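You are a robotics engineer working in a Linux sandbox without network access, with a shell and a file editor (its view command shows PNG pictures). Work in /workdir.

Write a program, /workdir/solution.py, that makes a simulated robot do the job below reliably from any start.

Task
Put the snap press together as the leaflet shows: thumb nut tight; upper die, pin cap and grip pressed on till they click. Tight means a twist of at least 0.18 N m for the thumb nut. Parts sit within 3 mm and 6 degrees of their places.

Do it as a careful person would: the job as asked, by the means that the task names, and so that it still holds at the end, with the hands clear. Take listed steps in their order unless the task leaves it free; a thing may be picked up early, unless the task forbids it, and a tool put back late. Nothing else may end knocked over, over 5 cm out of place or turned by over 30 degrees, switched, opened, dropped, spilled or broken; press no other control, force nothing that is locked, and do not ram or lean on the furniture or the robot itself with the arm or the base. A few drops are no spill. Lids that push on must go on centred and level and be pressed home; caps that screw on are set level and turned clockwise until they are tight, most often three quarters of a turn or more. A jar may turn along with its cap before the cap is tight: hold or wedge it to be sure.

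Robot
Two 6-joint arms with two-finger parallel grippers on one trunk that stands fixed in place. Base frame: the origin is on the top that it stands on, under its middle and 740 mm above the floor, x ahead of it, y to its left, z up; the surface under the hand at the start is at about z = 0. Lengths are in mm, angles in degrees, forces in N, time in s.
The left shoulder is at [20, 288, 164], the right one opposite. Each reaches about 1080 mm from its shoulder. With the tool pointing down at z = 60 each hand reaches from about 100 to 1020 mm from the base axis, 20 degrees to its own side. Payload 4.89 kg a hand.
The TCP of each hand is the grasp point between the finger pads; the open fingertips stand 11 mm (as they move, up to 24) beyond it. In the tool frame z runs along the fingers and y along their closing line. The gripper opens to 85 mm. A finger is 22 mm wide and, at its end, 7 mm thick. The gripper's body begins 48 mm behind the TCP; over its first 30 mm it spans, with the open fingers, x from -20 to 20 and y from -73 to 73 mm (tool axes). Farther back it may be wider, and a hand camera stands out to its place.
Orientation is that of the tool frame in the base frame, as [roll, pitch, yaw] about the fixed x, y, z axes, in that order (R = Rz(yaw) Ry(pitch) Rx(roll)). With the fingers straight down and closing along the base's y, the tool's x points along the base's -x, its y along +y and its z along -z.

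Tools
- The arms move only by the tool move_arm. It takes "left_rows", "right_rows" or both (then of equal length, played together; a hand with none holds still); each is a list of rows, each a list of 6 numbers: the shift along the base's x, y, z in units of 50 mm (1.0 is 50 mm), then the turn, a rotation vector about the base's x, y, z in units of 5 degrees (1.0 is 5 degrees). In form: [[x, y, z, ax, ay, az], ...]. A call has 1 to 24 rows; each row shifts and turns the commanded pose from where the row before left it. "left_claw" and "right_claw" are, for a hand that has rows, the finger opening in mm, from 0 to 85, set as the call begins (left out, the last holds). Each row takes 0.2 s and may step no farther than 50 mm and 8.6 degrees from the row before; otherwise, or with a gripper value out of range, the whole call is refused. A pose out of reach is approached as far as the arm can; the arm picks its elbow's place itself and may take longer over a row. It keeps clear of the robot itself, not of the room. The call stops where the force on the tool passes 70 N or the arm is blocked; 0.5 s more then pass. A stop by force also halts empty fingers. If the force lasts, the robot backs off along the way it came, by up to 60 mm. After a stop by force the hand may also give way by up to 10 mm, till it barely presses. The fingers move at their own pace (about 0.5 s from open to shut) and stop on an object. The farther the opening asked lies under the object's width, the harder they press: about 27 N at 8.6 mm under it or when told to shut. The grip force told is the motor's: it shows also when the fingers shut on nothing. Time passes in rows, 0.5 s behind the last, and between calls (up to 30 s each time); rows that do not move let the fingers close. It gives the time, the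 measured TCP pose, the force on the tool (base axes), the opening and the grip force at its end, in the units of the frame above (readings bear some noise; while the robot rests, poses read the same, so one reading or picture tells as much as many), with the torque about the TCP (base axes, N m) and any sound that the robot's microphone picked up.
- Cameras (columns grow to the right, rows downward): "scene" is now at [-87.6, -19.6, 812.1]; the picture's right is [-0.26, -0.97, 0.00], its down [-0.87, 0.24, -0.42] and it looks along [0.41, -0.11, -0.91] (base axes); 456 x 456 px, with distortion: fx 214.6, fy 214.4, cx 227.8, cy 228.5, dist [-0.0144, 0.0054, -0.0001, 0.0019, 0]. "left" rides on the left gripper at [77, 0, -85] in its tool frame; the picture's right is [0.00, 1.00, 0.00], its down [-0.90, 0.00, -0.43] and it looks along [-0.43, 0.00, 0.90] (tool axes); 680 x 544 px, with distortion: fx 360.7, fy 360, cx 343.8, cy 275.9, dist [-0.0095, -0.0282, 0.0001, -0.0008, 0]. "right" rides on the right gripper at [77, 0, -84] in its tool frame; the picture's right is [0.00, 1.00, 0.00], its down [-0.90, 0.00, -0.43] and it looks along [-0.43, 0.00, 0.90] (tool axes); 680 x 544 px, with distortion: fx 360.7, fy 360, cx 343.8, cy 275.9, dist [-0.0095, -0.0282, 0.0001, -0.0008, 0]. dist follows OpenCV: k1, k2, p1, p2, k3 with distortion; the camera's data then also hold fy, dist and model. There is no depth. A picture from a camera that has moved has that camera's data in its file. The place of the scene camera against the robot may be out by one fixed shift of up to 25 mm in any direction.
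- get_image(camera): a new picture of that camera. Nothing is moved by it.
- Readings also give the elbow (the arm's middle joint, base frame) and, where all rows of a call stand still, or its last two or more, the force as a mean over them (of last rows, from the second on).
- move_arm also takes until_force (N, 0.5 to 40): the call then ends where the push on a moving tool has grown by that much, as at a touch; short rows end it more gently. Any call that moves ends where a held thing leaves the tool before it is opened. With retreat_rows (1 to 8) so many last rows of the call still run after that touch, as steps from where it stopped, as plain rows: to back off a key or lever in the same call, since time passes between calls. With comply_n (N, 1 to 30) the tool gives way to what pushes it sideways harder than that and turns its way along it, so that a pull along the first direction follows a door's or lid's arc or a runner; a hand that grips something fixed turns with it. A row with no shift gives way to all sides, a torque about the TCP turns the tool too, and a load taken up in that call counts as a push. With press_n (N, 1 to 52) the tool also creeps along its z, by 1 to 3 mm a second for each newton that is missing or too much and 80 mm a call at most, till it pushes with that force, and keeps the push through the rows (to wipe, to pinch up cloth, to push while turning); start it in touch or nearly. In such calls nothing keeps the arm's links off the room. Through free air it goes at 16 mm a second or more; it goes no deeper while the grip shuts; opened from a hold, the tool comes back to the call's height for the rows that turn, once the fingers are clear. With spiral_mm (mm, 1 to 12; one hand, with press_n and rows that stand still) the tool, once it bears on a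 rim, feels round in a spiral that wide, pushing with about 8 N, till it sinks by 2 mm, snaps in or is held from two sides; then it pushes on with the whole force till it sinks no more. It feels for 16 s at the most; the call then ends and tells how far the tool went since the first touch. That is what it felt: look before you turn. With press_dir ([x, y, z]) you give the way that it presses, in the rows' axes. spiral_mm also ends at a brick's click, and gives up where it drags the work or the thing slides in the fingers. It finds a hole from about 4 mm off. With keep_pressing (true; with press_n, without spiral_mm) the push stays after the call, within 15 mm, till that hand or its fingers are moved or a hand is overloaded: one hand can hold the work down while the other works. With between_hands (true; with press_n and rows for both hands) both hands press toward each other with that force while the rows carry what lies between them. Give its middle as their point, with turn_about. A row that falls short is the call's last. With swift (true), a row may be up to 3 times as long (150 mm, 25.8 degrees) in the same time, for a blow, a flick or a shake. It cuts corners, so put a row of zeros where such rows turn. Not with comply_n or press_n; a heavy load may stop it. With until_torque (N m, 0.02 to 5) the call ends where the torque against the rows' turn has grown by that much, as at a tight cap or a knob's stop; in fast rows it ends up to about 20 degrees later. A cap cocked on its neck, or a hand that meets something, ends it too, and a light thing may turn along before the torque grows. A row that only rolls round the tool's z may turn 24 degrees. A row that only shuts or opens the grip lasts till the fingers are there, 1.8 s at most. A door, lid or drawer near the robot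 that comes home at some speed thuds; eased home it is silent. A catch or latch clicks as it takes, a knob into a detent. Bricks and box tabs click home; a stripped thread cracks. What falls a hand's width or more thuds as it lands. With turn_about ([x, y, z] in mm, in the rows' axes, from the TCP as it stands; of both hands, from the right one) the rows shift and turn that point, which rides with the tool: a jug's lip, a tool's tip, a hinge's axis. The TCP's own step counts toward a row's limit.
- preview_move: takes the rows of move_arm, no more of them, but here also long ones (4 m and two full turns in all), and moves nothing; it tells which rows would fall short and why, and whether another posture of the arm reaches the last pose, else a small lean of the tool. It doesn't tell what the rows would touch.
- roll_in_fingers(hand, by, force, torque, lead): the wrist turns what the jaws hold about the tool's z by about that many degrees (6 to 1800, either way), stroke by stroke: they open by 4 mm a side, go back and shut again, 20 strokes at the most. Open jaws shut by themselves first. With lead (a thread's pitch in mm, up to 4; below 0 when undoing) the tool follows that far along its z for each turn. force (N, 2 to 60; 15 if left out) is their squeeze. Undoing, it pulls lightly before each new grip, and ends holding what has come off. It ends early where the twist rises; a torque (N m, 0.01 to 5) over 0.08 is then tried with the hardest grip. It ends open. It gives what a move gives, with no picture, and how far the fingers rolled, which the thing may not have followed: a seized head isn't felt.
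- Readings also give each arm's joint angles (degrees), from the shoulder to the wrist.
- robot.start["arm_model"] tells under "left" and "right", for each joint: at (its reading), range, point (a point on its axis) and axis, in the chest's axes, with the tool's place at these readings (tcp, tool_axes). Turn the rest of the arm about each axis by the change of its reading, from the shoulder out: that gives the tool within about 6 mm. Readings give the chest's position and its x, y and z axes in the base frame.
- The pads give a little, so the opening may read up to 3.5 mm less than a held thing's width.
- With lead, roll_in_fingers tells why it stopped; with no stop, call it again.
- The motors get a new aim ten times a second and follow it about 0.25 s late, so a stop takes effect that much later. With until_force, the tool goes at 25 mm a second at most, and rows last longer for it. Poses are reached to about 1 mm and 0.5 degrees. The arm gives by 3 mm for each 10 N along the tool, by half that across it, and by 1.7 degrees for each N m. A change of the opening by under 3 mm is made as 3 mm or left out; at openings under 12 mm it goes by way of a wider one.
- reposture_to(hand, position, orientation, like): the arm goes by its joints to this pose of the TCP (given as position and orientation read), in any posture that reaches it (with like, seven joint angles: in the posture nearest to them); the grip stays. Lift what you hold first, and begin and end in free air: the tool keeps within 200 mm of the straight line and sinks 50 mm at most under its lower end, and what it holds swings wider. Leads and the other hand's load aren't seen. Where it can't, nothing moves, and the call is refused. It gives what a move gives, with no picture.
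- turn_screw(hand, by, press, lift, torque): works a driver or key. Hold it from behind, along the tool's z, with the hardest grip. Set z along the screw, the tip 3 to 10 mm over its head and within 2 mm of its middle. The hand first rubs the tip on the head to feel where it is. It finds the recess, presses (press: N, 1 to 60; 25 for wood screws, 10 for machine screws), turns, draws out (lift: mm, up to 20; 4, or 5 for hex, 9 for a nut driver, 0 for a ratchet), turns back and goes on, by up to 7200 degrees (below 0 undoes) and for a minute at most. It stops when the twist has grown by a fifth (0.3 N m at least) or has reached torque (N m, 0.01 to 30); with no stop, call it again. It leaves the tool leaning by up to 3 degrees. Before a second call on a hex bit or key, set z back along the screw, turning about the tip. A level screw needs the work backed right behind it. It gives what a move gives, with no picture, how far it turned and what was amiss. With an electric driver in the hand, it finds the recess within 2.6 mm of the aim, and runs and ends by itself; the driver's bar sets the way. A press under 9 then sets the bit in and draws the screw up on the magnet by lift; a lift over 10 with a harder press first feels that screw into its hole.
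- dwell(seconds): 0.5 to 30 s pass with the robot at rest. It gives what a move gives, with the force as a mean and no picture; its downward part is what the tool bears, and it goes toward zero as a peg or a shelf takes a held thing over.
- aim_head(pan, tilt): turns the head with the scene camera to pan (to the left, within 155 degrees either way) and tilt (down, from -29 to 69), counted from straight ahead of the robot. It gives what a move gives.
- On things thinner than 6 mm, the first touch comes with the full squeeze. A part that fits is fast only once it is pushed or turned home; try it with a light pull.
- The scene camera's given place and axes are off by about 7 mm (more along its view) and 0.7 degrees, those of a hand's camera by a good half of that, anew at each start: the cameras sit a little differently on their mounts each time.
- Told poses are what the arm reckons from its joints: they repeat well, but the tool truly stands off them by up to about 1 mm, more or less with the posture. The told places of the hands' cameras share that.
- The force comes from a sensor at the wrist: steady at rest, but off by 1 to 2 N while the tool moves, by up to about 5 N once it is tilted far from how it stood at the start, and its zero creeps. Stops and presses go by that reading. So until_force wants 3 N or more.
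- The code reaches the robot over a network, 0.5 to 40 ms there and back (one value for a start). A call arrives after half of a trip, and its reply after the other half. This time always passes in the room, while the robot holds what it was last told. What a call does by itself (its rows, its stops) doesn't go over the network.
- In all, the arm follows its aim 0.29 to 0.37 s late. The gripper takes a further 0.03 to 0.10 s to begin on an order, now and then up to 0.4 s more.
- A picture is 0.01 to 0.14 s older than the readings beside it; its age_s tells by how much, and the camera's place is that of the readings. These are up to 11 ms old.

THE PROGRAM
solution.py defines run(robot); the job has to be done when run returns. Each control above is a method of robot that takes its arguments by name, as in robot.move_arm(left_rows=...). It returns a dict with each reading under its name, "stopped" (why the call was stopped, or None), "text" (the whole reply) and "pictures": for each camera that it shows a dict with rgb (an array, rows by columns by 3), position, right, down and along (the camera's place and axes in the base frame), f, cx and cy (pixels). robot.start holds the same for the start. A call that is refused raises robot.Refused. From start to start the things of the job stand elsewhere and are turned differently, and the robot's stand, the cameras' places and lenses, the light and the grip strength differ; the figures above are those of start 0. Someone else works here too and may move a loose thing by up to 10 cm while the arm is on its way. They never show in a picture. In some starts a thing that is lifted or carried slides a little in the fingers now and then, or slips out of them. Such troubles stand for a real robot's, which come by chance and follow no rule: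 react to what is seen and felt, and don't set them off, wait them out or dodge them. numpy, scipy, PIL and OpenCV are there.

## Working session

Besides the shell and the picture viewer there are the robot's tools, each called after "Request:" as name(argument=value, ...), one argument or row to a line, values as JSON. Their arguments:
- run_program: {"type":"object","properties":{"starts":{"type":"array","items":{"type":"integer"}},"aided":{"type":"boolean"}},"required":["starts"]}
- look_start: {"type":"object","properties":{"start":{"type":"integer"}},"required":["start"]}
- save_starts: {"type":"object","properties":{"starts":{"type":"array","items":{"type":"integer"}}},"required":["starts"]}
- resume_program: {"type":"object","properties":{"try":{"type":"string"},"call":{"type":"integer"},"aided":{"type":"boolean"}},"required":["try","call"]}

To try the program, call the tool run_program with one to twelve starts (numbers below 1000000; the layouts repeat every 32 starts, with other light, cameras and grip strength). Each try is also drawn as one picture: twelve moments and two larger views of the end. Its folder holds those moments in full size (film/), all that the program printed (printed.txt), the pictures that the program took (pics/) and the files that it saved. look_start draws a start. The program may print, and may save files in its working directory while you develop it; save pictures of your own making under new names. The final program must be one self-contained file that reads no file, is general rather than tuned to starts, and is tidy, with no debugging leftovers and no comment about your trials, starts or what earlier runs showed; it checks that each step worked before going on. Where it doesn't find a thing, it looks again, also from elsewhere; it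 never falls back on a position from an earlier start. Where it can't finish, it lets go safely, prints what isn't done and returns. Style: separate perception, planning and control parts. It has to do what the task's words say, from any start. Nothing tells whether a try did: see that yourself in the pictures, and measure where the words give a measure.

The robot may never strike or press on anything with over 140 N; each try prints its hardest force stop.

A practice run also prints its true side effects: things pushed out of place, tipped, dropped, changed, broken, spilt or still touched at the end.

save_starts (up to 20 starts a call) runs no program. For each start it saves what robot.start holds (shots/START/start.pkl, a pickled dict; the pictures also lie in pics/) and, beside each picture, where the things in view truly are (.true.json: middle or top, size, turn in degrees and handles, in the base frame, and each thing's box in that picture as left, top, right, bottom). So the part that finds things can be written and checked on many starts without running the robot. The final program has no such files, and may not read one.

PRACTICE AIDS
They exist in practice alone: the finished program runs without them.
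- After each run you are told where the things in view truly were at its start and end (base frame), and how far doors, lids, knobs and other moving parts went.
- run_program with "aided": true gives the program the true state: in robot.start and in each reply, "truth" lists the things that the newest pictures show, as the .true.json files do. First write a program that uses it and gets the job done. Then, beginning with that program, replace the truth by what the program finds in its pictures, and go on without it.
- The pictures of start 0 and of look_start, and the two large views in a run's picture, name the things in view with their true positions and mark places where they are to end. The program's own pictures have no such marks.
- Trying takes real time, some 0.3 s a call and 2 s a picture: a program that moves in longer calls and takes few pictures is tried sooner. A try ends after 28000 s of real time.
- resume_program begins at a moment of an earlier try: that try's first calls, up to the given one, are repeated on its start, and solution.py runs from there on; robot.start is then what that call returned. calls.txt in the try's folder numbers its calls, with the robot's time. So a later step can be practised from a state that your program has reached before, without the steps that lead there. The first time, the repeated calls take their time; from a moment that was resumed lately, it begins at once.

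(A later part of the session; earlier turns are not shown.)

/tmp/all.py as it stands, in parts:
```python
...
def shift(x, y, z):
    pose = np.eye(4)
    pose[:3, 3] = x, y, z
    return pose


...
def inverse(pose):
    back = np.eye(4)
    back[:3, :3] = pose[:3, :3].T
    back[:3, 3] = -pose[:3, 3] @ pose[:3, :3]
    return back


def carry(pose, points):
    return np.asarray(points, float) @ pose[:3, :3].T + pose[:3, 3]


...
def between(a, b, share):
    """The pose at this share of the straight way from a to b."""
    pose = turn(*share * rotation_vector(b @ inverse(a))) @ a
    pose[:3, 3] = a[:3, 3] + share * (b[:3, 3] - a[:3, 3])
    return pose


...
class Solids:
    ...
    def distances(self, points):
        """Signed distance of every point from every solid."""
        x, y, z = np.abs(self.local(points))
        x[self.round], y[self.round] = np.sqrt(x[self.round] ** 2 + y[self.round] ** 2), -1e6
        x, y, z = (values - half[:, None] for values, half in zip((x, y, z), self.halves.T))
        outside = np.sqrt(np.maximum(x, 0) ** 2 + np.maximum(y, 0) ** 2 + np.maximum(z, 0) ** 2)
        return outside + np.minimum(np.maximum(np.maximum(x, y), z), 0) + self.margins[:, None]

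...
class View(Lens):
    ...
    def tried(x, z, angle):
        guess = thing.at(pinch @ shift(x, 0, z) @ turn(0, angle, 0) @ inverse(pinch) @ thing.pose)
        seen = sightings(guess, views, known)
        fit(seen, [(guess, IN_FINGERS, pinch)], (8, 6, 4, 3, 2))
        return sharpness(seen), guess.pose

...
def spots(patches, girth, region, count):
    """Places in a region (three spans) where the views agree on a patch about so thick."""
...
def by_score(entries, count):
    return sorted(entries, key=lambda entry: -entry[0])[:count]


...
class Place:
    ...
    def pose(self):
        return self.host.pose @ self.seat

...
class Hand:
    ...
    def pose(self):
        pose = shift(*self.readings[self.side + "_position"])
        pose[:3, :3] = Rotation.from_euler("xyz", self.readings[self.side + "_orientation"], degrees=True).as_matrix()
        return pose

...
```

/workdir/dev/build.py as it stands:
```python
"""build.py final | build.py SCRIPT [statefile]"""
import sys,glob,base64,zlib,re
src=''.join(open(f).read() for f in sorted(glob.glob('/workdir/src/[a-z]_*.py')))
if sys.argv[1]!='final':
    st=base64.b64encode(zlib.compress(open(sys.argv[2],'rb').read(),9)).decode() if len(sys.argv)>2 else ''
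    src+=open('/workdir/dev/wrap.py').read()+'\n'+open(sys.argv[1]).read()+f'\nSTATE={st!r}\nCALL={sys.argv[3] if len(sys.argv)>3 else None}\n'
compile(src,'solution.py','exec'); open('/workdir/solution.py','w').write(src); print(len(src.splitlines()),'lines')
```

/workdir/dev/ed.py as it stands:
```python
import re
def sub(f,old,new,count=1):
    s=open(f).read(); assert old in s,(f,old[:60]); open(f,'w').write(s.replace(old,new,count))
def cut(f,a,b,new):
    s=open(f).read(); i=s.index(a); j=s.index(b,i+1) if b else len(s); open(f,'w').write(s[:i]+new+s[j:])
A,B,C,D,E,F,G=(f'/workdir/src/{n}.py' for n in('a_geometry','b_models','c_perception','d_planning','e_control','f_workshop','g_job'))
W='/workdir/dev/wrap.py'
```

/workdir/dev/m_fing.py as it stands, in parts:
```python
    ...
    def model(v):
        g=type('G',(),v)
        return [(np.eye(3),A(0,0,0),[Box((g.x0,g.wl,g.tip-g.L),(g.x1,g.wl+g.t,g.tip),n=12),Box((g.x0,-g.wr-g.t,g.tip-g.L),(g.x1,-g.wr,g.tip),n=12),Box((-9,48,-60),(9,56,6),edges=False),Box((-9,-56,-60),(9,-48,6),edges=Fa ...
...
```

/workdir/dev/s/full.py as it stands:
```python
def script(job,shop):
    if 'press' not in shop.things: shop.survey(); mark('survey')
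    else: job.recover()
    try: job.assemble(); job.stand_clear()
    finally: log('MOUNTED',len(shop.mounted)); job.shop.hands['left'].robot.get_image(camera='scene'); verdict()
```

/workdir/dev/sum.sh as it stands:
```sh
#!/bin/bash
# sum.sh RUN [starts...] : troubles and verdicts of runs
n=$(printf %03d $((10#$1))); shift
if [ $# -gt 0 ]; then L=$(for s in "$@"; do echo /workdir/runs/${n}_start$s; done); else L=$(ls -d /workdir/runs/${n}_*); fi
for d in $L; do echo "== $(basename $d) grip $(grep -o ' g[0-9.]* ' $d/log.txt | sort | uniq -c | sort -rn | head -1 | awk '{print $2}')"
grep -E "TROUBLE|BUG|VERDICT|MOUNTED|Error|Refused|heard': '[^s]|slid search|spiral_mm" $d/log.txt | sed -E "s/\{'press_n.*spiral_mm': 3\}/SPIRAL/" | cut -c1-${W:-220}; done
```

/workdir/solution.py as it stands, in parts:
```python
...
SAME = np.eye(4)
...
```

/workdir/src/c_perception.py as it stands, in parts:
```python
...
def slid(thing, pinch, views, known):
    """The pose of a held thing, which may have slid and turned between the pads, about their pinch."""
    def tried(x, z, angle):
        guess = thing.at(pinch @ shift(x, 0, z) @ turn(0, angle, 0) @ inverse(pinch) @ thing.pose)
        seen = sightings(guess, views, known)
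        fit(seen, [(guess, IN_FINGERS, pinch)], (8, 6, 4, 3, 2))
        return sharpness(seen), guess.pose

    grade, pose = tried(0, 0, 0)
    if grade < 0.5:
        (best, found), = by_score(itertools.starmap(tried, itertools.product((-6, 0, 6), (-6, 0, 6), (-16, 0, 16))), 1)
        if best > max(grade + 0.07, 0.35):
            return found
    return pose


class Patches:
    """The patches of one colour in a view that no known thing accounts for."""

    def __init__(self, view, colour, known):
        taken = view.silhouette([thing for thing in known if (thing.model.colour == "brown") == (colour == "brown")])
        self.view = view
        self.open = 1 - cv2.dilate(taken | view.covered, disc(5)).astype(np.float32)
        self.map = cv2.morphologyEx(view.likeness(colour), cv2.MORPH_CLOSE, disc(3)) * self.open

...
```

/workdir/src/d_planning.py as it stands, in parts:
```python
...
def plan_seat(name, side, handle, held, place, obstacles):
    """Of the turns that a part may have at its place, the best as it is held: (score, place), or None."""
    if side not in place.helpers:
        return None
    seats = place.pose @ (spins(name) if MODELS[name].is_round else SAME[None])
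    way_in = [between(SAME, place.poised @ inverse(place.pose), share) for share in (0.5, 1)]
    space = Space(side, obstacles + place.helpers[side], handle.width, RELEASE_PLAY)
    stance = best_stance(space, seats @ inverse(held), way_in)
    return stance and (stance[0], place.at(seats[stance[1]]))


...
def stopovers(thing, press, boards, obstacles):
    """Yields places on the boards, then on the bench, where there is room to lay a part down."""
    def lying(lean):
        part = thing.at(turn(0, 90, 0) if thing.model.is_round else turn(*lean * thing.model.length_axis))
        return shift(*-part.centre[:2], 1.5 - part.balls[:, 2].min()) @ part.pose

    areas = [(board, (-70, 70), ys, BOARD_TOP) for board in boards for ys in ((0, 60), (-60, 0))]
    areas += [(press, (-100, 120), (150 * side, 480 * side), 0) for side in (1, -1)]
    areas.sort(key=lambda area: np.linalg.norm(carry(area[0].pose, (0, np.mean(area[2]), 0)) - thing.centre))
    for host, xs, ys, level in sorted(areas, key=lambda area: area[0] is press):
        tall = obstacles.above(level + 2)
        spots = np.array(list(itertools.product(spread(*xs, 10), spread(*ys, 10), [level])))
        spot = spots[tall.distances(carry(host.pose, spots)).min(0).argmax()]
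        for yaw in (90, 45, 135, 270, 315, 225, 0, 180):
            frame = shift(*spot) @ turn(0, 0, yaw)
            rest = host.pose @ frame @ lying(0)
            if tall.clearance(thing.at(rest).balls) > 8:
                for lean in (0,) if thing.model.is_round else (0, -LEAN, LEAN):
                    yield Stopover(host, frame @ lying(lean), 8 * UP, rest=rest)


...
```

```bash
cd /workdir && cat > /tmp/e4.py <<'E'
exec(open('/workdir/dev/ed.py').read())
sub(D,'''    way_in = [between(SAME, place.poised @ inverse(place.pose), share) for share in (0.5, 1)]
''','''    way_in = [shift(*share * place.host.pose[:3, :3] @ place.entry) for share in (0.5, 1)]
''')
sub(D,'''        spot = spots[tall.distances(carry(host.pose, spots)).min(0).argmax()]
''','''        room = np.minimum(tall.distances(carry(host.pose, spots)).min(0), thing.model.radius + 40)
        spot = spots[(room - 0.02 * np.linalg.norm(carry(host.pose, spots) - thing.centre, axis=1)).argmax()]
''')
cut(C,'''    grade, pose = tried(0, 0, 0)''','''class Patches''','''    grade, pose = tried(0, 0, 0)
    if grade < 0.55:
        slips = itertools.product((-6, 0, 6), (-6, 0, 6), (-16, -8, 0, 8, 16))
        (best, found), = by_score(itertools.starmap(tried, slips), 1)
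        if best > max(grade + 0.05, 0.35):
            return found
    return pose


''')
E
python3 /tmp/e4.py; rm -rf /tmp/src_bak4; cp -r src /tmp/src_bak4; python3 dev/build.py dev/s/full.py
```

```text
2590 lines
```

Request:
run_program(
  starts=[64,71],
  aided=true,
)

```text
start 64: the program ran to its end; ended at 544 s after 217 calls; force stops 0; side effects: sp fence is still touched; picture: runs/039_start64/film.png
truly, at the start (base frame, mm): lower die middle [405.0, 77.0, 31.0], turned 91.0 degrees; edge guide middle [302.0, -357.0, 26.0], turned 177.0 degrees; guide bushing middle [332.0, 201.0, 27.0], turned -12.0 degrees; return spring middle [429.0, 17.0, 10.0], turned 0.0 degrees; ram middle [404.0, 167.0, 53.0], turned 91.0 degrees; press lever middle [410.0, -383.0, 40.0], turned -90.0 degrees; pivot pin middle [255.0, -328.0, 34.0], turned 90.0 degrees; thumb nut middle [216.0, 120.0, 8.0], turned 79.0 degrees; upper die middle [285.0, 75.0, 16.0], turned 91.0 degrees; pin cap middle [261.0, -420.0, 15.0], turned -172.0 degrees; lever grip middle [278.0, -503.0, 19.0], turned -7.0 degrees; press leaflet middle [571.0, -357.0, 133.0], turned -91.0 degrees; small neck band middle [500.0, 197.0, 2.0], its own corners [[465.0, 118.0, 1.0], [531.0, 117.0, 1.0], [534.0, 118.0, 2.0], [468.0, 118.0, 3.0]], 56% lying open; small parts board middle [345.0, 121.0, 15.0], turned -89.0 degrees; press frame middle [330.0, -120.0, 98.0], turned -90.0 degrees; lever board middle [335.0, -398.0, 15.0], turned -90.0 degrees
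truly, at the end (base frame, mm): lower die middle [405.0, 77.0, 31.0], turned 91.0 degrees; edge guide middle [415.0, -605.0, 42.0], turned 1.0 degrees; guide bushing middle [332.0, 201.0, 27.0], turned -12.0 degrees; return spring middle [429.0, 17.0, 10.0], turned 0.0 degrees; ram middle [404.0, 167.0, 53.0], turned 91.0 degrees; press lever middle [410.0, -383.0, 40.0], turned -90.0 degrees; pivot pin middle [255.0, -328.0, 34.0], turned 90.0 degrees; thumb nut middle [216.0, 120.0, 8.0], turned 79.0 degrees; upper die middle [285.0, 75.0, 16.0], turned 91.0 degrees; pin cap middle [261.0, -420.0, 15.0], turned -172.0 degrees; lever grip middle [278.0, -503.0, 19.0], turned -7.0 degrees; orange shorts middle [275.0, -645.0, 42.0], its own corners (two of the hem, then the upper outer ends) [[227.0, -617.0, 1.0], [261.0, -701.0, 1.0], [313.0, -669.0, 4.0], [312.0, -620.0, 1.0]], the middle of its top edge [349.0, -625.0, 2.0], 19% lying open; lever board middle [335.0, -398.0, 15.0], turned -90.0 degrees; press leaflet middle [571.0, -357.0, 133.0], turned -91.0 degrees; small neck band middle [500.0, 197.0, 2.0], its own corners [[465.0, 118.0, 1.0], [531.0, 117.0, 1.0], [534.0, 118.0, 2.0], [468.0, 118.0, 3.0]], 56% lying open; grey cardigan middle [295.0, 409.0, 28.0], its own corners (two of the hem, then the upper outer ends) [[303.0, 483.0, 3.0], [365.0, 330.0, 3.0], [294.0, 354.0, 5.0], [238.0, 411.0, 2.0]], the middle of its top edge [353.0, 436.0, 2.0], 16% lying open
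Trouble('the right arm finds no free way')

start 71: the program ran to its end; ended at 1414 s after 805 calls; force stops 1, the hardest at 70 N; side effects: none; picture: runs/039_start71/film.png
truly, at the start (base frame, mm): lower die middle [390.0, 230.0, 31.0], turned 90.0 degrees; edge guide middle [340.0, -250.0, 29.0], turned 0.0 degrees; return spring middle [372.0, 172.0, 13.0], turned -99.0 degrees; ram middle [390.0, 320.0, 53.0], turned 90.0 degrees; press lever middle [415.0, -230.0, 40.0], turned -90.0 degrees; pivot pin middle [260.0, -175.0, 34.0], turned 90.0 degrees; thumb nut middle [352.0, 375.0, 8.0], turned 26.0 degrees; pin cap middle [251.0, -221.0, 15.0], turned -132.0 degrees; lever grip middle [314.0, -401.0, 12.0], turned -85.0 degrees; press leaflet middle [607.0, -220.0, 133.0], turned -89.0 degrees; press frame middle [330.0, 30.0, 98.0], turned -90.0 degrees; small neck band middle [500.0, 347.0, 2.0], its own corners [[465.0, 268.0, 1.0], [531.0, 267.0, 1.0], [534.0, 268.0, 2.0], [468.0, 268.0, 3.0]], 56% lying open; lever board middle [340.0, -245.0, 15.0], turned -90.0 degrees; grey cardigan middle [295.0, 559.0, 28.0], its own corners (two of the hem, then the upper outer ends) [[303.0, 633.0, 3.0], [365.0, 480.0, 3.0], [294.0, 504.0, 5.0], [238.0, 561.0, 2.0]], the middle of its top edge [353.0, 586.0, 2.0], 16% lying open; small parts board middle [330.0, 275.0, 15.0], turned -90.0 degrees
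truly, at the end (base frame, mm): lower die middle [326.0, 12.0, 44.0], turned 94.0 degrees; edge guide middle [308.0, 48.0, 41.0], turned -70.0 degrees; guide bushing middle [326.0, 12.0, 121.0], turned -124.0 degrees; return spring middle [326.0, 12.0, 147.0], turned 165.0 degrees; ram middle [326.0, 12.0, 125.0], turned 42.0 degrees; press lever middle [327.0, 8.0, 192.0], turned -71.0 degrees; pivot pin middle [302.0, 73.0, 180.0], turned 110.0 degrees; thumb nut middle [246.0, 25.0, 42.0], turned 101.0 degrees; upper die middle [325.0, 13.0, 78.0], turned 148.0 degrees; pin cap middle [325.0, 81.0, 180.0], turned 110.0 degrees; lever grip middle [352.0, -63.0, 199.0], turned -131.0 degrees; press leaflet middle [607.0, -220.0, 133.0], turned -89.0 degrees; small neck band middle [500.0, 347.0, 2.0], its own corners [[465.0, 268.0, 1.0], [531.0, 267.0, 1.0], [534.0, 268.0, 2.0], [468.0, 268.0, 3.0]], 56% lying open; grey cardigan middle [295.0, 559.0, 28.0], its own corners (two of the hem, then the upper outer ends) [[303.0, 633.0, 3.0], [365.0, 480.0, 3.0], [294.0, 504.0, 5.0], [238.0, 561.0, 2.0]], the middle of its top edge [353.0, 586.0, 2.0], 16% lying open; orange shorts middle [275.0, -495.0, 42.0], its own corners (two of the hem, then the upper outer ends) [[227.0, -467.0, 1.0], [261.0, -551.0, 1.0], [313.0, -519.0, 4.0], [312.0, -470.0, 1.0]], the middle of its top edge [349.0, -475.0, 2.0], 19% lying open
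```

```bash
cd /workdir; cut -c1-260 runs/039_start64/log.txt | tail -n +12 | head -90
```

```text
#41 t58 == state survey
#47 t97   search 0.71 edge guide c[ 306.08 -359.07   18.01] ax[-0.61  0.03  0.8 ] err[ 4.08 -2.07 -7.99] tilt 38 6s
#47 t97   plan right w28.1 to press[ 416.52 -596.39    8.92] tip r6.0 h56.3 pick h-57 t12 camup 26s
#50 t131   follow 0.58 d[0.35 0.93 0.84] edge guide c[ 306.42 -358.14   18.85] ax[-0.65  0.03  0.76] err[ 4.42 -1.14 -7.15] tilt 38
#54 t137   follow 0.51 d[ 0.04 -0.22  0.49] edge guide c[ 306.46 -358.36   19.34] ax[-0.65  0.03  0.76] err[ 4.46 -1.36 -5.66] tilt 38
#58 t142   picked edge guide opening 29.2 cpu 0s
#58 t142 == state picked edge guide
#62 t155   slide left -1.40 F[ 0.2 -0.5 -0.3] off [ 0.33 -0.08 -1.4  -0.03  0.1   0.25]
#70 t165   search 0.66 edge guide c[ 415.69 -603.98    0.28] ax[0.   0.01 1.  ] err[ -3.31  -0.98 -10.72] tilt 0 3s
#70 t165   plan right w4 to seat tip r4.9 h21.7 pick h-91 t30 camdn 1s
#73 t175   follow 0.58 d[-0.16  0.64  2.02] edge guide c[ 415.54 -603.35    2.3 ] ax[0. 0. 1.] err[-3.46 -0.35 -8.7 ] tilt 0
#76 t178   follow 0.60 d[0.05 0.23 0.31] edge guide c[ 415.58 -603.11    2.61] ax[-0.  0.  1.] err[-3.42 -0.11 -8.39] tilt 0
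#81 t185   picked edge guide opening 4.0 cpu 1s
#81 t185 == state picked edge guide
#82 t188 TROUBLE edge guide : the right arm finds no free way @ ['step', 'mount', 'line_up', 'travel', 'travel'] l:[499.4 308.6 400.5] h45 t0 camdn o85.3 F[0.4 0.  0.2] r:[ 429.  -564.2   65. ] h-91 t30 camdn o4.0 F[ 0.1  1.8 -3.4]
#82 t188 == state trouble
#85 t196 TROUBLE edge guide : the right arm finds no free way @ ['step', 'mount', 'line_up', 'travel', 'travel'] l:[499.2 309.6 399.5] h45 t0 camdn o85.3 F[ 0.1 -0.5  0.3] r:[ 429.  -564.2   65. ] h-91 t30 camdn o4.0 F[ 0.2  1.9 -3.4]
#85 t196 == state trouble
#88 t204 TROUBLE edge guide : the right arm finds no free way @ ['step', 'mount', 'line_up', 'travel', 'travel'] l:[500.8 308.9 400.5] h-121 t1 camup o85.3 F[ 0.4 -0.1 -0.1] r:[ 429.  -564.2   65. ] h-91 t30 camdn o4.0 F[ 0.4  1.7 -3.6]
#88 t204 == state trouble
#92 t212   slide left -1.35 F[ 0.4  2.  -2.4] off [-0.05 -0.7  -1.35 -0.08  0.26 -0.22]
#126 t262   press [0.67, 0.59, 0.71, 0.64, 0.58, 0.71] [ 330.23 -121.2     0.16   -0.02   -0.01   -0.22] [330.0, -120.0, 98.0]
#126 t262   search 0.72 leaflet c[ 547.39 -358.76  131.41] ax[ 0. -0.  1.] err[-23.61  -1.76  -1.59] tilt 0 5s
#126 t262   search 0.70 small board c[345.34 119.6   14.85] ax[0. 0. 1.] err[ 0.34 -1.4  -0.15] tilt 0 8s
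#126 t262   search 0.65 lever board c[ 333.58 -399.69   14.85] ax[-0.  0.  1.] err[-1.42 -1.69 -0.15] tilt 0 12s
#126 t262   search 0.66 edge guide c[ 415.82 -604.09    2.74] ax[-0.02 -0.01  1.  ] err[-2.18 -2.09 -8.26] tilt 0 13s
#126 t262   search 0.62 lever grip c[ 276.86 -504.6    18.8 ] ax[-0.05  1.    0.05] err[-1.14 -1.6  -0.2 ] tilt 87 11s
#126 t262   search 0.66 guide bushing c[332.4  199.67  26.59] ax[-0. -0.  1.] err[ 0.4  -1.33 -0.41] tilt 0 8s
#126 t262   search 0.75 thumb nut c[216.5  119.19   7.18] ax[-0. -0.  1.] err[ 0.5  -0.81 -0.82] tilt 0 8s
#126 t262   search 0.64 pin cap c[ 259.78 -422.28   14.08] ax[-0. -0.  1.] err[-1.22 -2.28 -0.92] tilt 0 6s
#126 t262   search 0.50 return spring c[428.37  15.22  10.84] ax[-0.1  -0.99  0.07] err[-0.63 -1.78  0.84] tilt 90 6s
#134 t304   search 0.65 edge guide c[ 416.28 -601.43    3.47] ax[-0.02 -0.    1.  ] err[-1.72  0.57 -7.53] tilt 0 7s
#134 t304   plan none 43s
#134 t304   plan right w4 to seat tip r7.0 h26.9 pick h-89 t30 camdn 0s
#138 t339   follow 0.57 d[-1.31 -0.7  -1.  ] edge guide c[ 414.97 -602.12    2.47] ax[-0.01  0.    1.  ] err[-3.03 -0.12 -8.53] tilt 0
#144 t346   follow 0.57 d[ 0.33 -0.27  0.24] edge guide c[ 415.3  -602.4     2.71] ax[-0.01  0.    1.  ] err[-2.7   0.6  -7.29] tilt 0
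#147 t350   picked edge guide opening 4.0 cpu 1s
#147 t350 == state picked edge guide
#148 t354 TROUBLE edge guide : the right arm finds no free way @ ['step', 'mount', 'line_up', 'travel', 'travel'] l:[499.8 308.6 399.9] h124 t0 camup o85.3 F[ 0.6 -0.8 -0.3] r:[ 428.4 -559.6   62.5] h-90 t30 camdn o4.0 F[ 0.6  2.  -3.4]
#148 t354 == state trouble
#151 t366 TROUBLE edge guide : the right arm finds no free way @ ['step', 'mount', 'line_up', 'travel', 'travel'] l:[499.8 308.6 399.9] h-117 t0 camup o85.3 F[ 0.7 -0.8 -0.1] r:[ 428.4 -559.6   62.5] h-90 t30 camdn o4.0 F[ 0.2  2.1 -3.2]
#151 t366 == state trouble
#154 t379 TROUBLE edge guide : the right arm finds no free way @ ['step', 'mount', 'line_up', 'travel', 'travel'] l:[501.1 308.9 400. ] h-117 t0 camup o85.3 F[ 0.7 -0.8  0. ] r:[ 428.4 -559.6   62.5] h-90 t30 camdn o4.0 F[ 0.1  2.3 -3.6]
#154 t379 == state trouble
#158 t390   slide left -1.66 F[ 0.1  2.2 -1.2] off [ 0.17  0.32 -1.66 -0.04  0.01  0.02]
#192 t439   press [0.67, 0.58, 0.72, 0.64, 0.58, 0.72] [ 330.38 -121.2     0.43   -0.02   -0.01   -0.22] [330.0, -120.0, 98.0]
#192 t439   search 0.72 leaflet c[ 547.57 -358.76  131.41] ax[ 0. -0.  1.] err[-23.43  -1.76  -1.59] tilt 0 3s
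#192 t439   search 0.70 small board c[345.43 119.73  14.85] ax[-0. -0.  1.] err[ 0.43 -1.27 -0.15] tilt 0 6s
#192 t439   search 0.65 lever board c[ 333.58 -399.87   14.85] ax[-0.  0.  1.] err[-1.42 -1.87 -0.15] tilt 0 8s
#192 t439   search 0.65 edge guide c[ 414.52 -605.19    3.41] ax[ 0.   -0.01  1.  ] err[-2.48 -2.19 -7.59] tilt 0 9s
#192 t439   search 0.63 lever grip c[ 276.81 -504.61   18.84] ax[-0.05  1.    0.05] err[-1.19 -1.61 -0.16] tilt 87 7s
#192 t439   search 0.66 guide bushing c[332.6  199.71  26.8 ] ax[ 0. -0.  1.] err[ 0.6  -1.29 -0.2 ] tilt 0 5s
#192 t439   search 0.75 thumb nut c[216.77 119.26   7.45] ax[-0. -0.  1.] err[ 0.77 -0.74 -0.55] tilt 0 5s
#192 t439   search 0.64 pin cap c[ 259.74 -422.27   14.51] ax[-0. -0.  1.] err[-1.26 -2.27 -0.49] tilt 0 5s
#192 t439   search 0.52 return spring c[429.74  14.81  12.48] ax[-0.01  0.98 -0.18] err[ 0.74 -2.19  2.48] tilt 90 4s
#200 t482   search 0.65 edge guide c[ 415.52 -602.75    3.48] ax[-0.02 -0.    1.  ] err[-1.48  0.25 -7.52] tilt 0 5s
#200 t482   plan none 29s
#200 t482   plan right w4 to seat tip r7.0 h26.9 pick h-88 t30 camdn 1s
#204 t516   follow 0.56 d[-1.25 -0.75 -0.99] edge guide c[ 414.27 -603.5     2.49] ax[-0.01  0.    1.  ] err[-2.73 -0.5  -8.51] tilt 0
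#209 t522   follow 0.57 d[-0.13 -0.14  0.08] edge guide c[ 414.15 -603.64    2.57] ax[-0.01  0.    1.  ] err[-2.85  0.36 -7.43] tilt 0
#212 t526   picked edge guide opening 4.0 cpu 0s
#212 t526 == state picked edge guide
#213 t529 TROUBLE edge guide : the right arm finds no free way @ ['step', 'mount', 'line_up', 'travel', 'travel'] l:[499.5 308.7 399.8] h-90 t0 camup o85.3 F[ 0.6 -0.9 -0.2] r:[ 427.3 -560.9   62.5] h-89 t30 camdn o4.0 F[ 0.3  1.5 -3.3]
#213 t529 == state trouble
#216 t541 TROUBLE edge guide : the right arm finds no free way @ ['step', 'mount', 'line_up', 'travel', 'travel'] l:[500.5 308.6 400.9] h90 t0 camup o85.3 F[ 0.7 -1.  -0.4] r:[ 427.3 -561.    62.5] h-89 t30 camdn o4.0 F[ 0.4  1.7 -3.2]
#216 t541 == state trouble
#216 t541 MOUNTED 0
#217 t541 VERDICT press [330.0, -120.0, 98.0] -90.0 {'guide': 498.2, 'b nut': 241.5, 'r die': 242.4, 'shing': 368.1, 'pring': 241.2, 'ram': 338.1, 'lever': 281.9, 't pin': 289.0, 'n cap': 380.7, ' grip': 327.8}
#217 t541 e(); job.stand_clear()
         ~~~~~~~~~~~~^^
  File "solution.py", line 2385, in assemble
    if not attempt(self.step, name, failures[name]):
           ~~~~~~~^^^^^^^^^^^^^^^^^^^^^^^^^^^^^^^^^
  File "solution.py", line 2549, in attempt
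    try: action(*a)
         ~~~~~~^^^^
  File "solution.py", line 2374, in step
    self.mount(name)
    ~~~~~~~~~~^^^^^^
  File "solution.py", line 2278, in mount
    place = self.line_up(hand, place)
  File "solution.py", line 2176, in line_up
    self.shop.travel(hand, hand.carrying(turned.poised))
    ~~~~~~~~~~~~~~~~^^^^^^^^^^^^^^^^^^^^^^^^^^^^^^^^^^^^
  File "solution.py", line 1826, in travel
    self.travel(hand, goal, claw, give_way=False)
    ~~~~~~~~~~~^^^^^^^^^^^^^^^^^^^^^^^^^^^^^^^^^^
  File "solution.py", line 1828, in travel
    raise Trouble(f"the {hand.side} arm finds no free way")
<run_path>.Trouble: the right arm finds no free way
```

```bash
cd /workdir && W=330 dev/sum.sh 39 71; grep -E "DONE|plan |press \[" runs/039_start71/log.txt | cut -c1-200
```

```text
== 039_start71 grip g0.0
#116 t221    [move_arm] SPIRAL l:p[255.1  34.3  68. ] F[ 0.3 -0.8  0.3] T[0.   0.14 0.04] o26.8 g26.5 stop=stopped in row 2 (left hand): it sank and bears again, or is held from two sides; the commanded pose is now the measured one {'the left tool went since the first touch': [0.1, 0.2, -0.2]}
#117 t222 TROUBLE thumb nut : the thumb nut doesn't go in @ ['step', 'mount', 'insert'] l:[256.   35.7  72.9] h0 t11 camdn o26.8 F[  5.6   1.  -16.1] r:[384.2  34.3 171.4] h-180 t45 camup o85.2 F[-0.8  1.4  0.6]
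#129 t239 TROUBLE thumb nut : the right arm stopped in row 16 (right hand): the force on the tool passed its limit at 70 N (the readings are from after the stop); the commanded pose is now the measured one @ ['step', 'mount', 'line_up', 'measure', 'look_at', 'look_from', 'follow', 'play', 'drive'] l:[243.9  34.1 125.1] h-0 t11 c
#140 t256 TROUBLE thumb nut : the part has slipped out of the fingers @ ['step', 'mount', 'line_up', 'measure', 'look_at', 'look_from', 'follow', 'play', 'drive'] l:[247.2  32.9 133.9] h-2 t12 camdn o0.0 F[ 0.3 -0.5  0.1] r:[337.8  55.6 208. ] h-167 t44 camup o82.8 F[-12.1 -11.7  21.8]
#184 t314 TROUBLE : the press has been moved @ ['review', 'look_round', 'track_press'] l:[499.7 458.2 400. ] h63 t0 camdn o85.2 F[ 0.7 -0.1  0.1] r:[290.2 -30.6 398.9] h60 t10 camdn o85.2 F[-0.6  0.3 -0.5]
#452 t789   slid search 2s [-1.77 -0.29  0.48  0.12  1.79 -0.  ]
#498 t849   slid search 3s [-0.32 -0.09 -0.62  0.14 -0.16  0.  ]
#501 t858    [move_arm] SPIRAL l:p[325.2   9.4 254.2] F[0.5 0.6 1.2] T[0.01 0.03 0.  ] o24.8 g25.4 stop=stopped in row 2 (left hand): it sank and bears again, or is held from two sides; the commanded pose is now the measured one {'the left tool went since the first touch': [0.3, -1.0, -5.9], 'stops so far': '1, the hardest at 70
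#503 t864    [move_arm] SPIRAL l:p[325.8   9.5 228.2] F[0.3 0.3 0.8] T[0.   0.06 0.  ] o24.5 g25.6 stop=stopped in row 2 (left hand): it sank and bears again, or is held from two sides; the commanded pose is now the measured one {'the left tool went since the first touch': [-0.4, 0.3, -25.5], 'stops so far': '1, the hardest at 7
#505 t876    [move_arm] SPIRAL l:p[327.1  12.4 178.9] F[-0.3  0.   0.7] T[ 0.07 -0.02  0.01] o24.5 g25.9 stop=stopped in row 2 (left hand): it sank and bears again, or is held from two sides; the commanded pose is now the measured one {'the left tool went since the first touch': [1.2, 2.8, -49.2], 'stops so far': '1, the hardest
#567 t1014   slid search 2s [ 1.2   0.15  0.82 -0.06  0.01 -0.06]
#637 t1124 TROUBLE pivot pin : the pivot pin has been moved @ ['step', 'mount', 'fetch', 'pick'] l:[305.3  78.6 279.5] h-75 t60 camdn o85.2 F[-1.2 -0.6  2.8] r:[ 290.6 -174.9  102. ] h-180 t40 camup o30.0 F[-1.1  0.8  0.2]
#667 t1168   slid search 2s [-0.78 -0.31 -0.09  0.31  0.41  0.32]
#707 t1232   slid search 2s [-0.36 -0.17 -0.65  0.06 -0.41  0.09]
#774 t1362   slid search 2s [ 2.31 -0.27 -1.29  0.24 -0.04  0.34]
#804 t1414 MOUNTED 11
#805 t1414 VERDICT press [314.0, 44.0, 98.0] -70.0 {'guide': 1.1, 'b nut': 0.6, 'r die': 2.1, 'shing': 1.0, 'pring': 0.9, 'ram': 0.9, 'lever': 1.2, 't pin': 1.1, 'n cap': 0.5, ' grip': 1.0}
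#46 t89   plan right w29.7 to seat tip r5.9 h61.4 pick h88 t20 camdn 3s
#69 t136   press [0.28, 0.58, 0.51] [330.12  28.93  -0.18  -0.08  -0.04  -0.16] [330.0, 30.0, 98.0]
#79 t148 DONE edge guide
#86 t162   plan left w28 to seat tip r0.5 h3.9 pick h-90 t10 camdn 2s
#113 t211   press [0.3, 0.62, 0.67] [327.69  28.25   0.63  -0.01   0.    -0.1 ] [330.0, 30.0, 98.0]
#329 t598 DONE thumb nut
#344 t620   plan left w19 to seat tip r7.0 h22.1 pick h140 t60 camup 2s
#368 t658   press [0.55, 0.58, 0.6] [314.21  43.52  -0.1    0.07   0.04  20.11] [314.0, 44.0, 98.0]
#379 t671 DONE lower die
#385 t680   plan left w30.5 to seat tip r2.3 h43.4 pick h131 t32 camup 4s
#409 t723   press [0.59, 0.66, 0.66] [314.26  42.88  -0.52   0.01   0.01  20.  ] [314.0, 44.0, 98.0]
#418 t734 DONE guide bushing
#426 t743   plan left w20.5 to seat tip r0.0 h8.0 pick h-51 t2 camup 1s
#452 t789   press [0.55, 0.58, 0.63] [314.35  43.28  -0.14  -0.02   0.03  19.79] [314.0, 44.0, 98.0]
#460 t799 DONE return spring
#473 t816   plan left w25 to seat tip r0.0 h76.6 pick h53 t0 camdn 1s
#498 t849   press [0.52, 0.57, 0.69] [313.84  43.13   0.21  -0.02   0.04  19.89] [314.0, 44.0, 98.0]
#512 t882 DONE ram
#519 t892   plan left w14 to small board[265.33 228.79  16.45] tip r0.0 h6.2 pick h160 t50 camup 27s
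#538 t952   plan left w14 to seat tip r2.7 h15.5 pick h43 t41 camup 9s
#567 t1014   press [0.38, 0.55, 0.59] [313.3   42.76   0.1    0.06   0.01  20.16] [314.0, 44.0, 98.0]
#592 t1049 DONE upper die
#598 t1059   plan right w13.8 to seat tip r8.0 h53.1 pick h-2 t1 camup 1s
#619 t1096   press [0.5, 0.55, 0.67] [313.82  43.68   0.08  -0.02  -0.01  19.67] [314.0, 44.0, 98.0]
#628 t1108 DONE press lever
#634 t1117   plan right w19 to seat tip r7.2 h49.0 pick h-180 t40 camup 1s
#645 t1132   plan right w19 to seat tip r7.2 h49.0 pick h180 t40 camup 1s
#667 t1168   press [0.59, 0.64, 0.64] [313.02  42.89  -0.78   0.01   0.02  19.84] [314.0, 44.0, 98.0]
#678 t1184 DONE pivot pin
#684 t1192   plan right w20 to seat tip r7.2 h10.0 pick h130 t40 camup 5s
#707 t1232   press [0.55, 0.56, 0.6] [311.96  44.29   1.69  -0.06   0.03  19.97] [314.0, 44.0, 98.0]
#737 t1293 DONE pin cap
#745 t1308   plan right w23 to seat tip r5.0 h55.1 pick h-176 t29 camdn 2s
#774 t1362   press [0.62, 0.0, 0.42] [313.75  44.61  -0.45   0.01   0.01  19.97] [314.0, 44.0, 98.0]
#799 t1403 DONE lever grip
#805 t1414 VERDICT press [314.0, 44.0, 98.0] -70.0 {'guide': 1.1, 'b nut': 0.6, 'r die': 2.1, 'shing': 1.0, 'pring': 0.9, 'ram': 0.9, 'lever': 1.2, 't pin': 1.1, 'n cap': 0.5, ' grip': 1.0}
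```

```bash
cd /workdir && awk '{n=substr($1,2)+0} n>=79 && n<=200' runs/039_start71/log.txt | cut -c1-420; sed -n '108,131p' runs/039_start71/calls.txt | cut -c1-200
```

```text
#79 t148   inspect [0.62, 0.7] off [-0.76  0.51 -0.27] edge guide c[324.24  34.5   31.96] ax[-0. -0.  1.] err[ 0.24 -1.5  -9.04] tilt 0
#79 t148 DONE edge guide
#79 t148 == state edge guide done
#86 t162   search 0.74 thumb nut c[352.82 373.84   6.93] ax[ 0. -0.  1.] err[ 0.82 -1.16 -1.07] tilt 0 1s
#86 t162   plan left w28 to seat tip r0.5 h3.9 pick h-90 t10 camdn 2s
#90 t174   follow 0.64 d[ 0.16 -0.04  0.25] thumb nut c[352.98 373.81   7.18] ax[0. 0. 1.] err[ 0.98 -1.19 -0.82] tilt 0
#94 t178   follow 0.63 d[0.07 0.14 0.24] thumb nut c[353.05 373.95   7.42] ax[0. 0. 1.] err[ 1.05 -1.05 -0.58] tilt 0
#100 t186   picked thumb nut opening 27.2 cpu 0s
#100 t186 == state picked thumb nut
#113 t211   press [0.3, 0.62, 0.67] [327.69  28.25   0.63  -0.01   0.    -0.1 ] [330.0, 30.0, 98.0]
#113 t211   gauge 0.56 h1 t10 camdn views 3 d[ 2.19 -0.32 -2.25] r[-0.03  1.93  0.03] slack [0. 0. 0.] [ 1.24  0.62 -0.57] [ 0.63 -0.39 -0.22] thumb nut c[257.54  34.23  62.67] ax[ 0.03 -0.    1.  ] err[-1.46 -0.77  1.67] tilt 0 | host [0. 0. 0.]
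#115 t215    [move_arm] {'until_force': 6} l:p[255.1  34.3  68.2] F[1.4 0.5 0.7] T[-0.05  0.13  0.03] o26.8 g26.3 stop=stopped in row 7 (left hand): ASKED 
#115 t215   slide left 1.91 F[1.4 0.5 0.7] off [ 0.25  0.65  1.91  0.14  0.12 -0.  ]
#116 t221    [move_arm] {'press_n': 8, 'press_dir': [-6.45436736295382e-05, -0.00018229307087652553, -0.9999999813015982], 'spiral_mm': 3} l:p[255.1  34.3  68. ] F[ 0.3 -0.8  0.3] T[0.   0.14 0.04] o26.8 g26.5 stop=stopped in row 2 (left hand): it sank and bears again, or is held from two sides; the commanded pose is now the measured one {'the left tool went since the first touch': [0.1, 0.2, -0.2]}
#116 t221     ["left joints allow a turn about the tool's z of: [220.0, -120.0]", 'the left tool went since the first touch: [0.1, 0.2, -0.2]', 'stopped in row 2 (left hand): it sank and bears again, or is held from two sides; the commanded pose is now the measured one']
#117 t222 TROUBLE thumb nut : the thumb nut doesn't go in @ ['step', 'mount', 'insert'] l:[256.   35.7  72.9] h0 t11 camdn o26.8 F[  5.6   1.  -16.1] r:[384.2  34.3 171.4] h-180 t45 camup o85.2 F[-0.8  1.4  0.6]
#117 t222 == state trouble
#122 t228    [move_arm] {'until_force': 8} l:p[244.3  34.2 116.7] F[  4.   -0.3 -16.5] T[-0.06  0.22 -0.06] o26.5 g25.4 stop=stopped in row 2 (left hand): ASKED 
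#129 t239    [move_arm] {'right_claw': 85.0} r:p[343.1  60.2 182.9] F[ 0.1 -0.5  3.6] T[-0.08 -0.21 -0.03] o85.2 g0.1 stop=stopped in row 16 (right hand): the force on the tool passed its limit at 70 N (the readings are from after the stop); the commanded pose is now the measured one {'stops so far': '1, the hardest at 70 N'}
#129 t239 TROUBLE thumb nut : the right arm stopped in row 16 (right hand): the force on the tool passed its limit at 70 N (the readings are from after the stop); the commanded pose is now the measured one @ ['step', 'mount', 'line_up', 'measure', 'look_at', 'look_from', 'follow', 'play', 'drive'] l:[243.9  34.1 125.1] h-0 t11 camdn o26.5 F[  0.8  -1.  -14.3] r:[343.1  60.2 182.9] h-165 t45 camup o85.2 F[ 0.1 -0.5  3
#129 t239 == state trouble
#130 t240    [move_arm] {} l:p[243.8  34.3 125.2] F[  3.1  -0.2 -16. ] T[-0.04  0.14 -0.04] o26.5 g25.9 stop= {'stops so far': '1, the hardest at 70 N'}
#131 t241    [move_arm] {} r:p[343.1  60.4 182.9] F[-0.3 -0.1  1.4] T[-0.14 -0.11  0.  ] o85.2 g0.0 stop= {'stops so far': '1, the hardest at 70 N'}
#132 t242    [move_arm] {} l:p[244.2  33.4 117.9] F[-8.5 -0.4 -4.9] T[-0.07  0.22  0.01] o26.5 g26.0 stop= {'stops so far': '1, the hardest at 70 N'}
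#133 t243    [move_arm] {'until_force': 8} l:p[245.7  33.5 118.6] F[  4.3   0.3 -16.9] T[-0.08  0.21 -0.02] o26.5 g26.1 stop=stopped in row 2 (left hand): ASKED {'stops so far': '1, the hardest at 70 N'}
#134 t244    [move_arm] {} l:p[246.1  34.  125.2] F[  1.4   1.9 -18.6] T[0.07 0.32 0.01] o26.5 g25.2 stop= {'stops so far': '1, the hardest at 70 N'}
#135 t245    [move_arm] {} l:p[246.1  34.  125.9] F[ -0.3  -0.1 -18.9] T[-0.05  0.31 -0.04] o26.5 g26.2 stop= {'stops so far': '1, the hardest at 70 N'}
#137 t250    [move_arm] {'right_claw': 85.0} r:p[362.8 -81.7 141.2] F[-2.1  2.  -0.2] T[-0.28  0.03 -0.12] o85.2 g0.0 stop= {'stops so far': '1, the hardest at 70 N'}
#138 t251    [move_arm] {} r:p[362.8 -81.9 140.9] F[-2.7  2.  -0.2] T[-0.25  0.01 -0.17] o85.2 g0.0 stop= {'stops so far': '1, the hardest at 70 N'}
#140 t256    [move_arm] {'right_claw': 85.0} r:p[337.8  55.6 208. ] F[-12.1 -11.7  21.8] T[ 0.49 -0.07  0.39] o82.8 g0.0 stop=stopped in row 15 (left hand): the held thing left the tool; the commanded pose is now the measured one {'stops so far': '1, the hardest at 70 N'}
#140 t256 TROUBLE thumb nut : the part has slipped out of the fingers @ ['step', 'mount', 'line_up', 'measure', 'look_at', 'look_from', 'follow', 'play', 'drive'] l:[247.2  32.9 133.9] h-2 t12 camdn o0.0 F[ 0.3 -0.5  0.1] r:[337.8  55.6 208. ] h-167 t44 camup o82.8 F[-12.1 -11.7  21.8]
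#140 t256 == state trouble
#141 t257    [move_arm] {} l:p[247.   33.  133.4] F[ 0.3 -0.3  0.1] T[0.05 0.04 0.02] o0.0 g20.6 stop= {'stops so far': '1, the hardest at 70 N'}
#142 t258    [move_arm] {'left_claw': 36.0} l:p[247.   33.  133.5] F[ 0.4 -0.2  0. ] T[0.02 0.05 0.01] o36.0 g0.0 stop= {'stops so far': '1, the hardest at 70 N'}
#143 t260    [move_arm] {} l:p[239.3  33.5 167.4] F[1.2 0.3 0.1] T[-0.03  0.16 -0.02] o36.0 g0.1 stop= {'stops so far': '1, the hardest at 70 N'}
#144 t261    [move_arm] {} r:p[337.7  55.5 208. ] F[-12.2 -11.7  21.3] T[ 0.5  -0.04  0.4 ] o82.8 g0.1 stop= {'stops so far': '1, the hardest at 70 N'}
#145 t262    [move_arm] {} r:p[345.1  56.9 211.8] F[-10.3  -9.7  12.6] T[ 0.21 -0.06  0.35] o84.0 g0.1 stop= {'stops so far': '1, the hardest at 70 N'}
#146 t265    [move_arm] {} r:p[ 502.7 -400.1  397.5] F[-0.9 -0.6 -0.1] T[ 0.07 -0.13 -0.01] o85.2 g0.1 stop= {'stops so far': '1, the hardest at 70 N'}
#147 t266    [move_arm] {} l:p[238.5  33.5 172.1] F[0.8 0.5 0.4] T[-0.06  0.11 -0.01] o36.0 g0.1 stop= {'stops so far': '1, the hardest at 70 N'}
#148 t268    [move_arm] {'left_claw': 85.0} l:p[259.3 307.7 234.5] F[0.8 0.2 0.4] T[-0.01  0.11  0.  ] o85.2 g0.0 stop= {'stops so far': '1, the hardest at 70 N'}
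#149 t269    [move_arm] {} l:p[259.4 307.7 234.6] F[0.7 0.2 0.3] T[-0.02  0.1   0.01] o85.2 g0.0 stop= {'stops so far': '1, the hardest at 70 N'}
#151 t272    [move_arm] {'left_claw': 85.0} l:p[327.3 259.5 239.4] F[ 0.4  0.6 -0.5] T[-0.08  0.04  0.02] o85.2 g0.0 stop= {'stops so far': '1, the hardest at 70 N'}
#152 t273    [move_arm] {} l:p[327.5 259.6 239.3] F[ 0.3  0.6 -0.6] T[-0.07  0.04  0.02] o85.2 g0.1 stop= {'stops so far': '1, the hardest at 70 N'}
#154 t277    [move_arm] {'left_claw': 85.0} l:p[320.2  30.9 276.4] F[0.2 0.8 0.2] T[-0.11  0.04 -0.01] o85.2 g0.0 stop= {'stops so far': '1, the hardest at 70 N'}
#155 t278    [move_arm] {} l:p[320.3  31.3 276.4] F[ 0.3  0.3 -0.1] T[-0.04  0.05 -0.01] o85.2 g0.2 stop= {'stops so far': '1, the hardest at 70 N'}
#157 t280    [move_arm] {'left_claw': 85.0} l:p[314.1 107.  235.4] F[-1.  -1.2  2.6] T[ 0.35 -0.08  0.1 ] o85.2 g0.1 stop= {'stops so far': '1, the hardest at 70 N'}
#158 t281    [move_arm] {} l:p[314.1 107.  235.6] F[-1.  -1.2  2.6] T[ 0.33 -0.09  0.09] o85.2 g0.0 stop= {'stops so far': '1, the hardest at 70 N'}
#160 t283    [move_arm] {'left_claw': 85.0} l:p[359.8  55.3 251.8] F[-0.5 -1.1 -0.1] T[ 0.11 -0.09 -0.02] o85.2 g0.1 stop= {'stops so far': '1, the hardest at 70 N'}
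#161 t284    [move_arm] {} l:p[360.1  55.2 252.2] F[-0.7 -1.2  0.1] T[ 0.14 -0.11 -0.02] o85.2 g0.2 stop= {'stops so far': '1, the hardest at 70 N'}
#163 t288    [move_arm] {} l:p[499.6 458.5 400.3] F[ 0.8 -0.1  0. ] T[0.03 0.1  0.  ] o85.2 g0.0 stop= {'stops so far': '1, the hardest at 70 N'}
#164 t290    [move_arm] {'right_claw': 85.0} r:p[ 259.1 -251.9  233.9] F[-0.9 -0.9 -0.1] T[ 0.15 -0.13  0.06] o85.2 g0.0 stop= {'stops so far': '1, the hardest at 70 N'}
#165 t291    [move_arm] {} r:p[ 259.4 -252.   234.1] F[-0.7 -1.   0. ] T[ 0.17 -0.09  0.07] o85.2 g0.0 stop= {'stops so far': '1, the hardest at 70 N'}
#167 t294    [move_arm] {'right_claw': 85.0} r:p[ 328.  -202.9  239.4] F[-1.1 -0.7  0.2] T[ 0.1  -0.16  0.04] o85.2 g0.0 stop= {'stops so far': '1, the hardest at 70 N'}
#168 t295    [move_arm] {} r:p[ 328.1 -203.   239.4] F[-1.  -0.9  0.1] T[ 0.1  -0.15  0.04] o85.2 g0.0 stop= {'stops so far': '1, the hardest at 70 N'}
#170 t299    [move_arm] {'right_claw': 85.0} r:p[320.   25.4 276. ] F[-0.9 -0.8  0.1] T[ 0.13 -0.13  0.01] o85.2 g0.1 stop= {'stops so far': '1, the hardest at 70 N'}
#171 t300    [move_arm] {} r:p[320.1  25.1 276.3] F[-0.6 -0.5 -0.1] T[ 0.08 -0.1   0.01] o85.2 g0.0 stop= {'stops so far': '1, the hardest at 70 N'}
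#173 t302    [move_arm] {'right_claw': 85.0} r:p[314.4 -50.6 236.3] F[-0.6  1.  -0.8] T[-0.08 -0.05 -0.08] o85.2 g0.0 stop= {'stops so far': '1, the hardest at 70 N'}
#174 t303    [move_arm] {} r:p[314.5 -50.7 236.3] F[-0.7  1.3 -0.5] T[-0.14 -0.06 -0.09] o85.2 g0.0 stop= {'stops so far': '1, the hardest at 70 N'}
#176 t305    [move_arm] {'right_claw': 85.0} r:p[360.4   1.2 251.7] F[-0.3  0.5  0.2] T[-0.12 -0.04 -0.02] o85.2 g0.1 stop= {'stops so far': '1, the hardest at 70 N'}
#177 t306    [move_arm] {} r:p[360.4   1.1 251.7] F[-0.2  0.4  0. ] T[-0.11 -0.01 -0.02] o85.2 g0.1 stop= {'stops so far': '1, the hardest at 70 N'}
#179 t311    [move_arm] {'right_claw': 85.0} r:p[250.6  37.8 399.2] F[-0.9 -0.8 -0.6] T[ 0.13 -0.15  0.04] o85.2 g0.0 stop= {'stops so far': '1, the hardest at 70 N'}
#180 t311    [move_arm] {} r:p[250.5  36.9 399.2] F[-1.  -0.8 -0.7] T[ 0.12 -0.15  0.04] o85.2 g0.0 stop= {'stops so far': '1, the hardest at 70 N'}
#182 t314    [move_arm] {'right_claw': 85.0} r:p[290.3 -30.7 398.9] F[-0.8  0.3 -0.2] T[-0.04 -0.11 -0.01] o85.2 g0.1 stop= {'stops so far': '1, the hardest at 70 N'}
#183 t314    [move_arm] {} r:p[290.2 -30.6 398.9] F[-0.6  0.3 -0.5] T[-0.03 -0.08 -0.01] o85.2 g0.0 stop= {'stops so far': '1, the hardest at 70 N'}
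#184 t314   search 0.68 press c[310.33  53.08 106.68] ax[ 0. -0.  1.] err[-4.67  9.08  8.68] tilt 0 3s
#184 t314 TROUBLE : the press has been moved @ ['review', 'look_round', 'track_press'] l:[499.7 458.2 400. ] h63 t0 camdn o85.2 F[ 0.7 -0.1  0.1] r:[290.2 -30.6 398.9] h60 t10 camdn o85.2 F[-0.6  0.3 -0.5]
#184 t314 == state trouble
#185 t319    [move_arm] {} l:p[499.7 458.2 400. ] F[ 0.6 -0.1  0. ] T[0.01 0.07 0.  ] o85.2 g0.1 stop= {'stops so far': '1, the hardest at 70 N'}
#186 t320    [move_arm] {} r:p[290.2 -30.6 398.9] F[-0.7  0.3 -0.7] T[-0.02 -0.11 -0.01] o85.2 g0.1 stop= {'stops so far': '1, the hardest at 70 N'}
#187 t322    [move_arm] {'right_claw': 85.0} r:p[263.2  45.8 199.5] F[-0.6 -0.5  0.1] T[ 0.08 -0.09  0.01] o85.2 g0.0 stop= {'stops so far': '1, the hardest at 70 N'}
#188 t323    [move_arm] {} r:p[263.3  45.6 199.7] F[-0.7 -0.5  0.1] T[ 0.07 -0.1   0.  ] o85.2 g0.0 stop= {'stops so far': '1, the hardest at 70 N'}
#190 t329    [move_arm] {'right_claw': 85.0} r:p[250.4  36.9 227. ] F[-1.  -0.9  0.7] T[ 0.14 -0.14  0.08] o85.2 g0.0 stop= {'stops so far': '1, the hardest at 70 N'}
#191 t329    [move_arm] {'right_claw': 85.0} r:p[250.4  35.1 201.7] F[-1.  -0.5  0.3] T[ 0.06 -0.12  0.05] o85.2 g0.1 stop= {'stops so far': '1, the hardest at 70 N'}
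#192 t330    [move_arm] {} r:p[250.4  35.2 201.9] F[-1.  -0.5  0.3] T[ 0.06 -0.13  0.05] o85.2 g0.1 stop= {'stops so far': '1, the hardest at 70 N'}
#193 t330   search 0.31 thumb nut c[249.81  51.77  91.26] ax[0.95 0.26 0.19] err[ 2.81 26.77 43.26] tilt 0 1s
#194 t334    [move_arm] {'left_claw': 85.0} l:p[311.3 157.4 155.7] F[-0.9 -2.3  1.1] T[ 0.28 -0.13 -0.02] o85.2 g0.1 stop= {'stops so far': '1, the hardest at 70 N'}
#195 t335    [move_arm] {} l:p[311.3 157.4 155.6] F[-1.3 -2.2  1.2] T[ 0.31 -0.17  0.01] o85.2 g0.1 stop= {'stops so far': '1, the hardest at 70 N'}
#197 t336    [move_arm] {} l:p[313.3 161.4 158.7] F[-1.6 -2.4  1.4] T[ 0.3  -0.22  0.  ] o85.2 g0.0 stop= {'stops so far': '1, the hardest at 70 N'}
#198 t340    [move_arm] {'left_claw': 85.0} l:p[252.4 174.7 159.1] F[-1.6 -1.6  2.7] T[ 0.46 -0.13  0.19] o85.2 g0.0 stop= {'stops so far': '1, the hardest at 70 N'}
#199 t341    [move_arm] {} l:p[252.3 174.8 159.2] F[-1.6 -1.6  2.8] T[ 0.46 -0.12  0.18] o85.2 g0.0 stop= {'stops so far': '1, the hardest at 70 N'}
#200 t341   search 0.66 thumb nut c[249.2   23.78  48.68] ax[ 0. -0.  1.] err[ 2.2  -1.22  0.68] tilt 0 2s
108 204.8 s move_arm
109 204.8 s get_image
110 205.8 s move_arm
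111 209.8 s move_arm
112 210.6 s move_arm
113 210.6 s get_image
114 213.3 s move_arm
115 215.2 s move_arm
116 220.6 s move_arm
117 221.8 s move_arm
118 222.8 s move_arm
119 224.7 s move_arm
120 225.7 s move_arm
121 226.7 s move_arm
122 227.6 s move_arm
123 228.6 s move_arm
124 229.4 s move_arm
125 229.4 s get_image
126 233.1 s move_arm
127 233.9 s move_arm
128 233.9 s get_image
129 239.4 s move_arm
130 240.4 s move_arm
131 241.4 s move_arm
```

View /workdir/runs/039_start71/tiles0.jpg

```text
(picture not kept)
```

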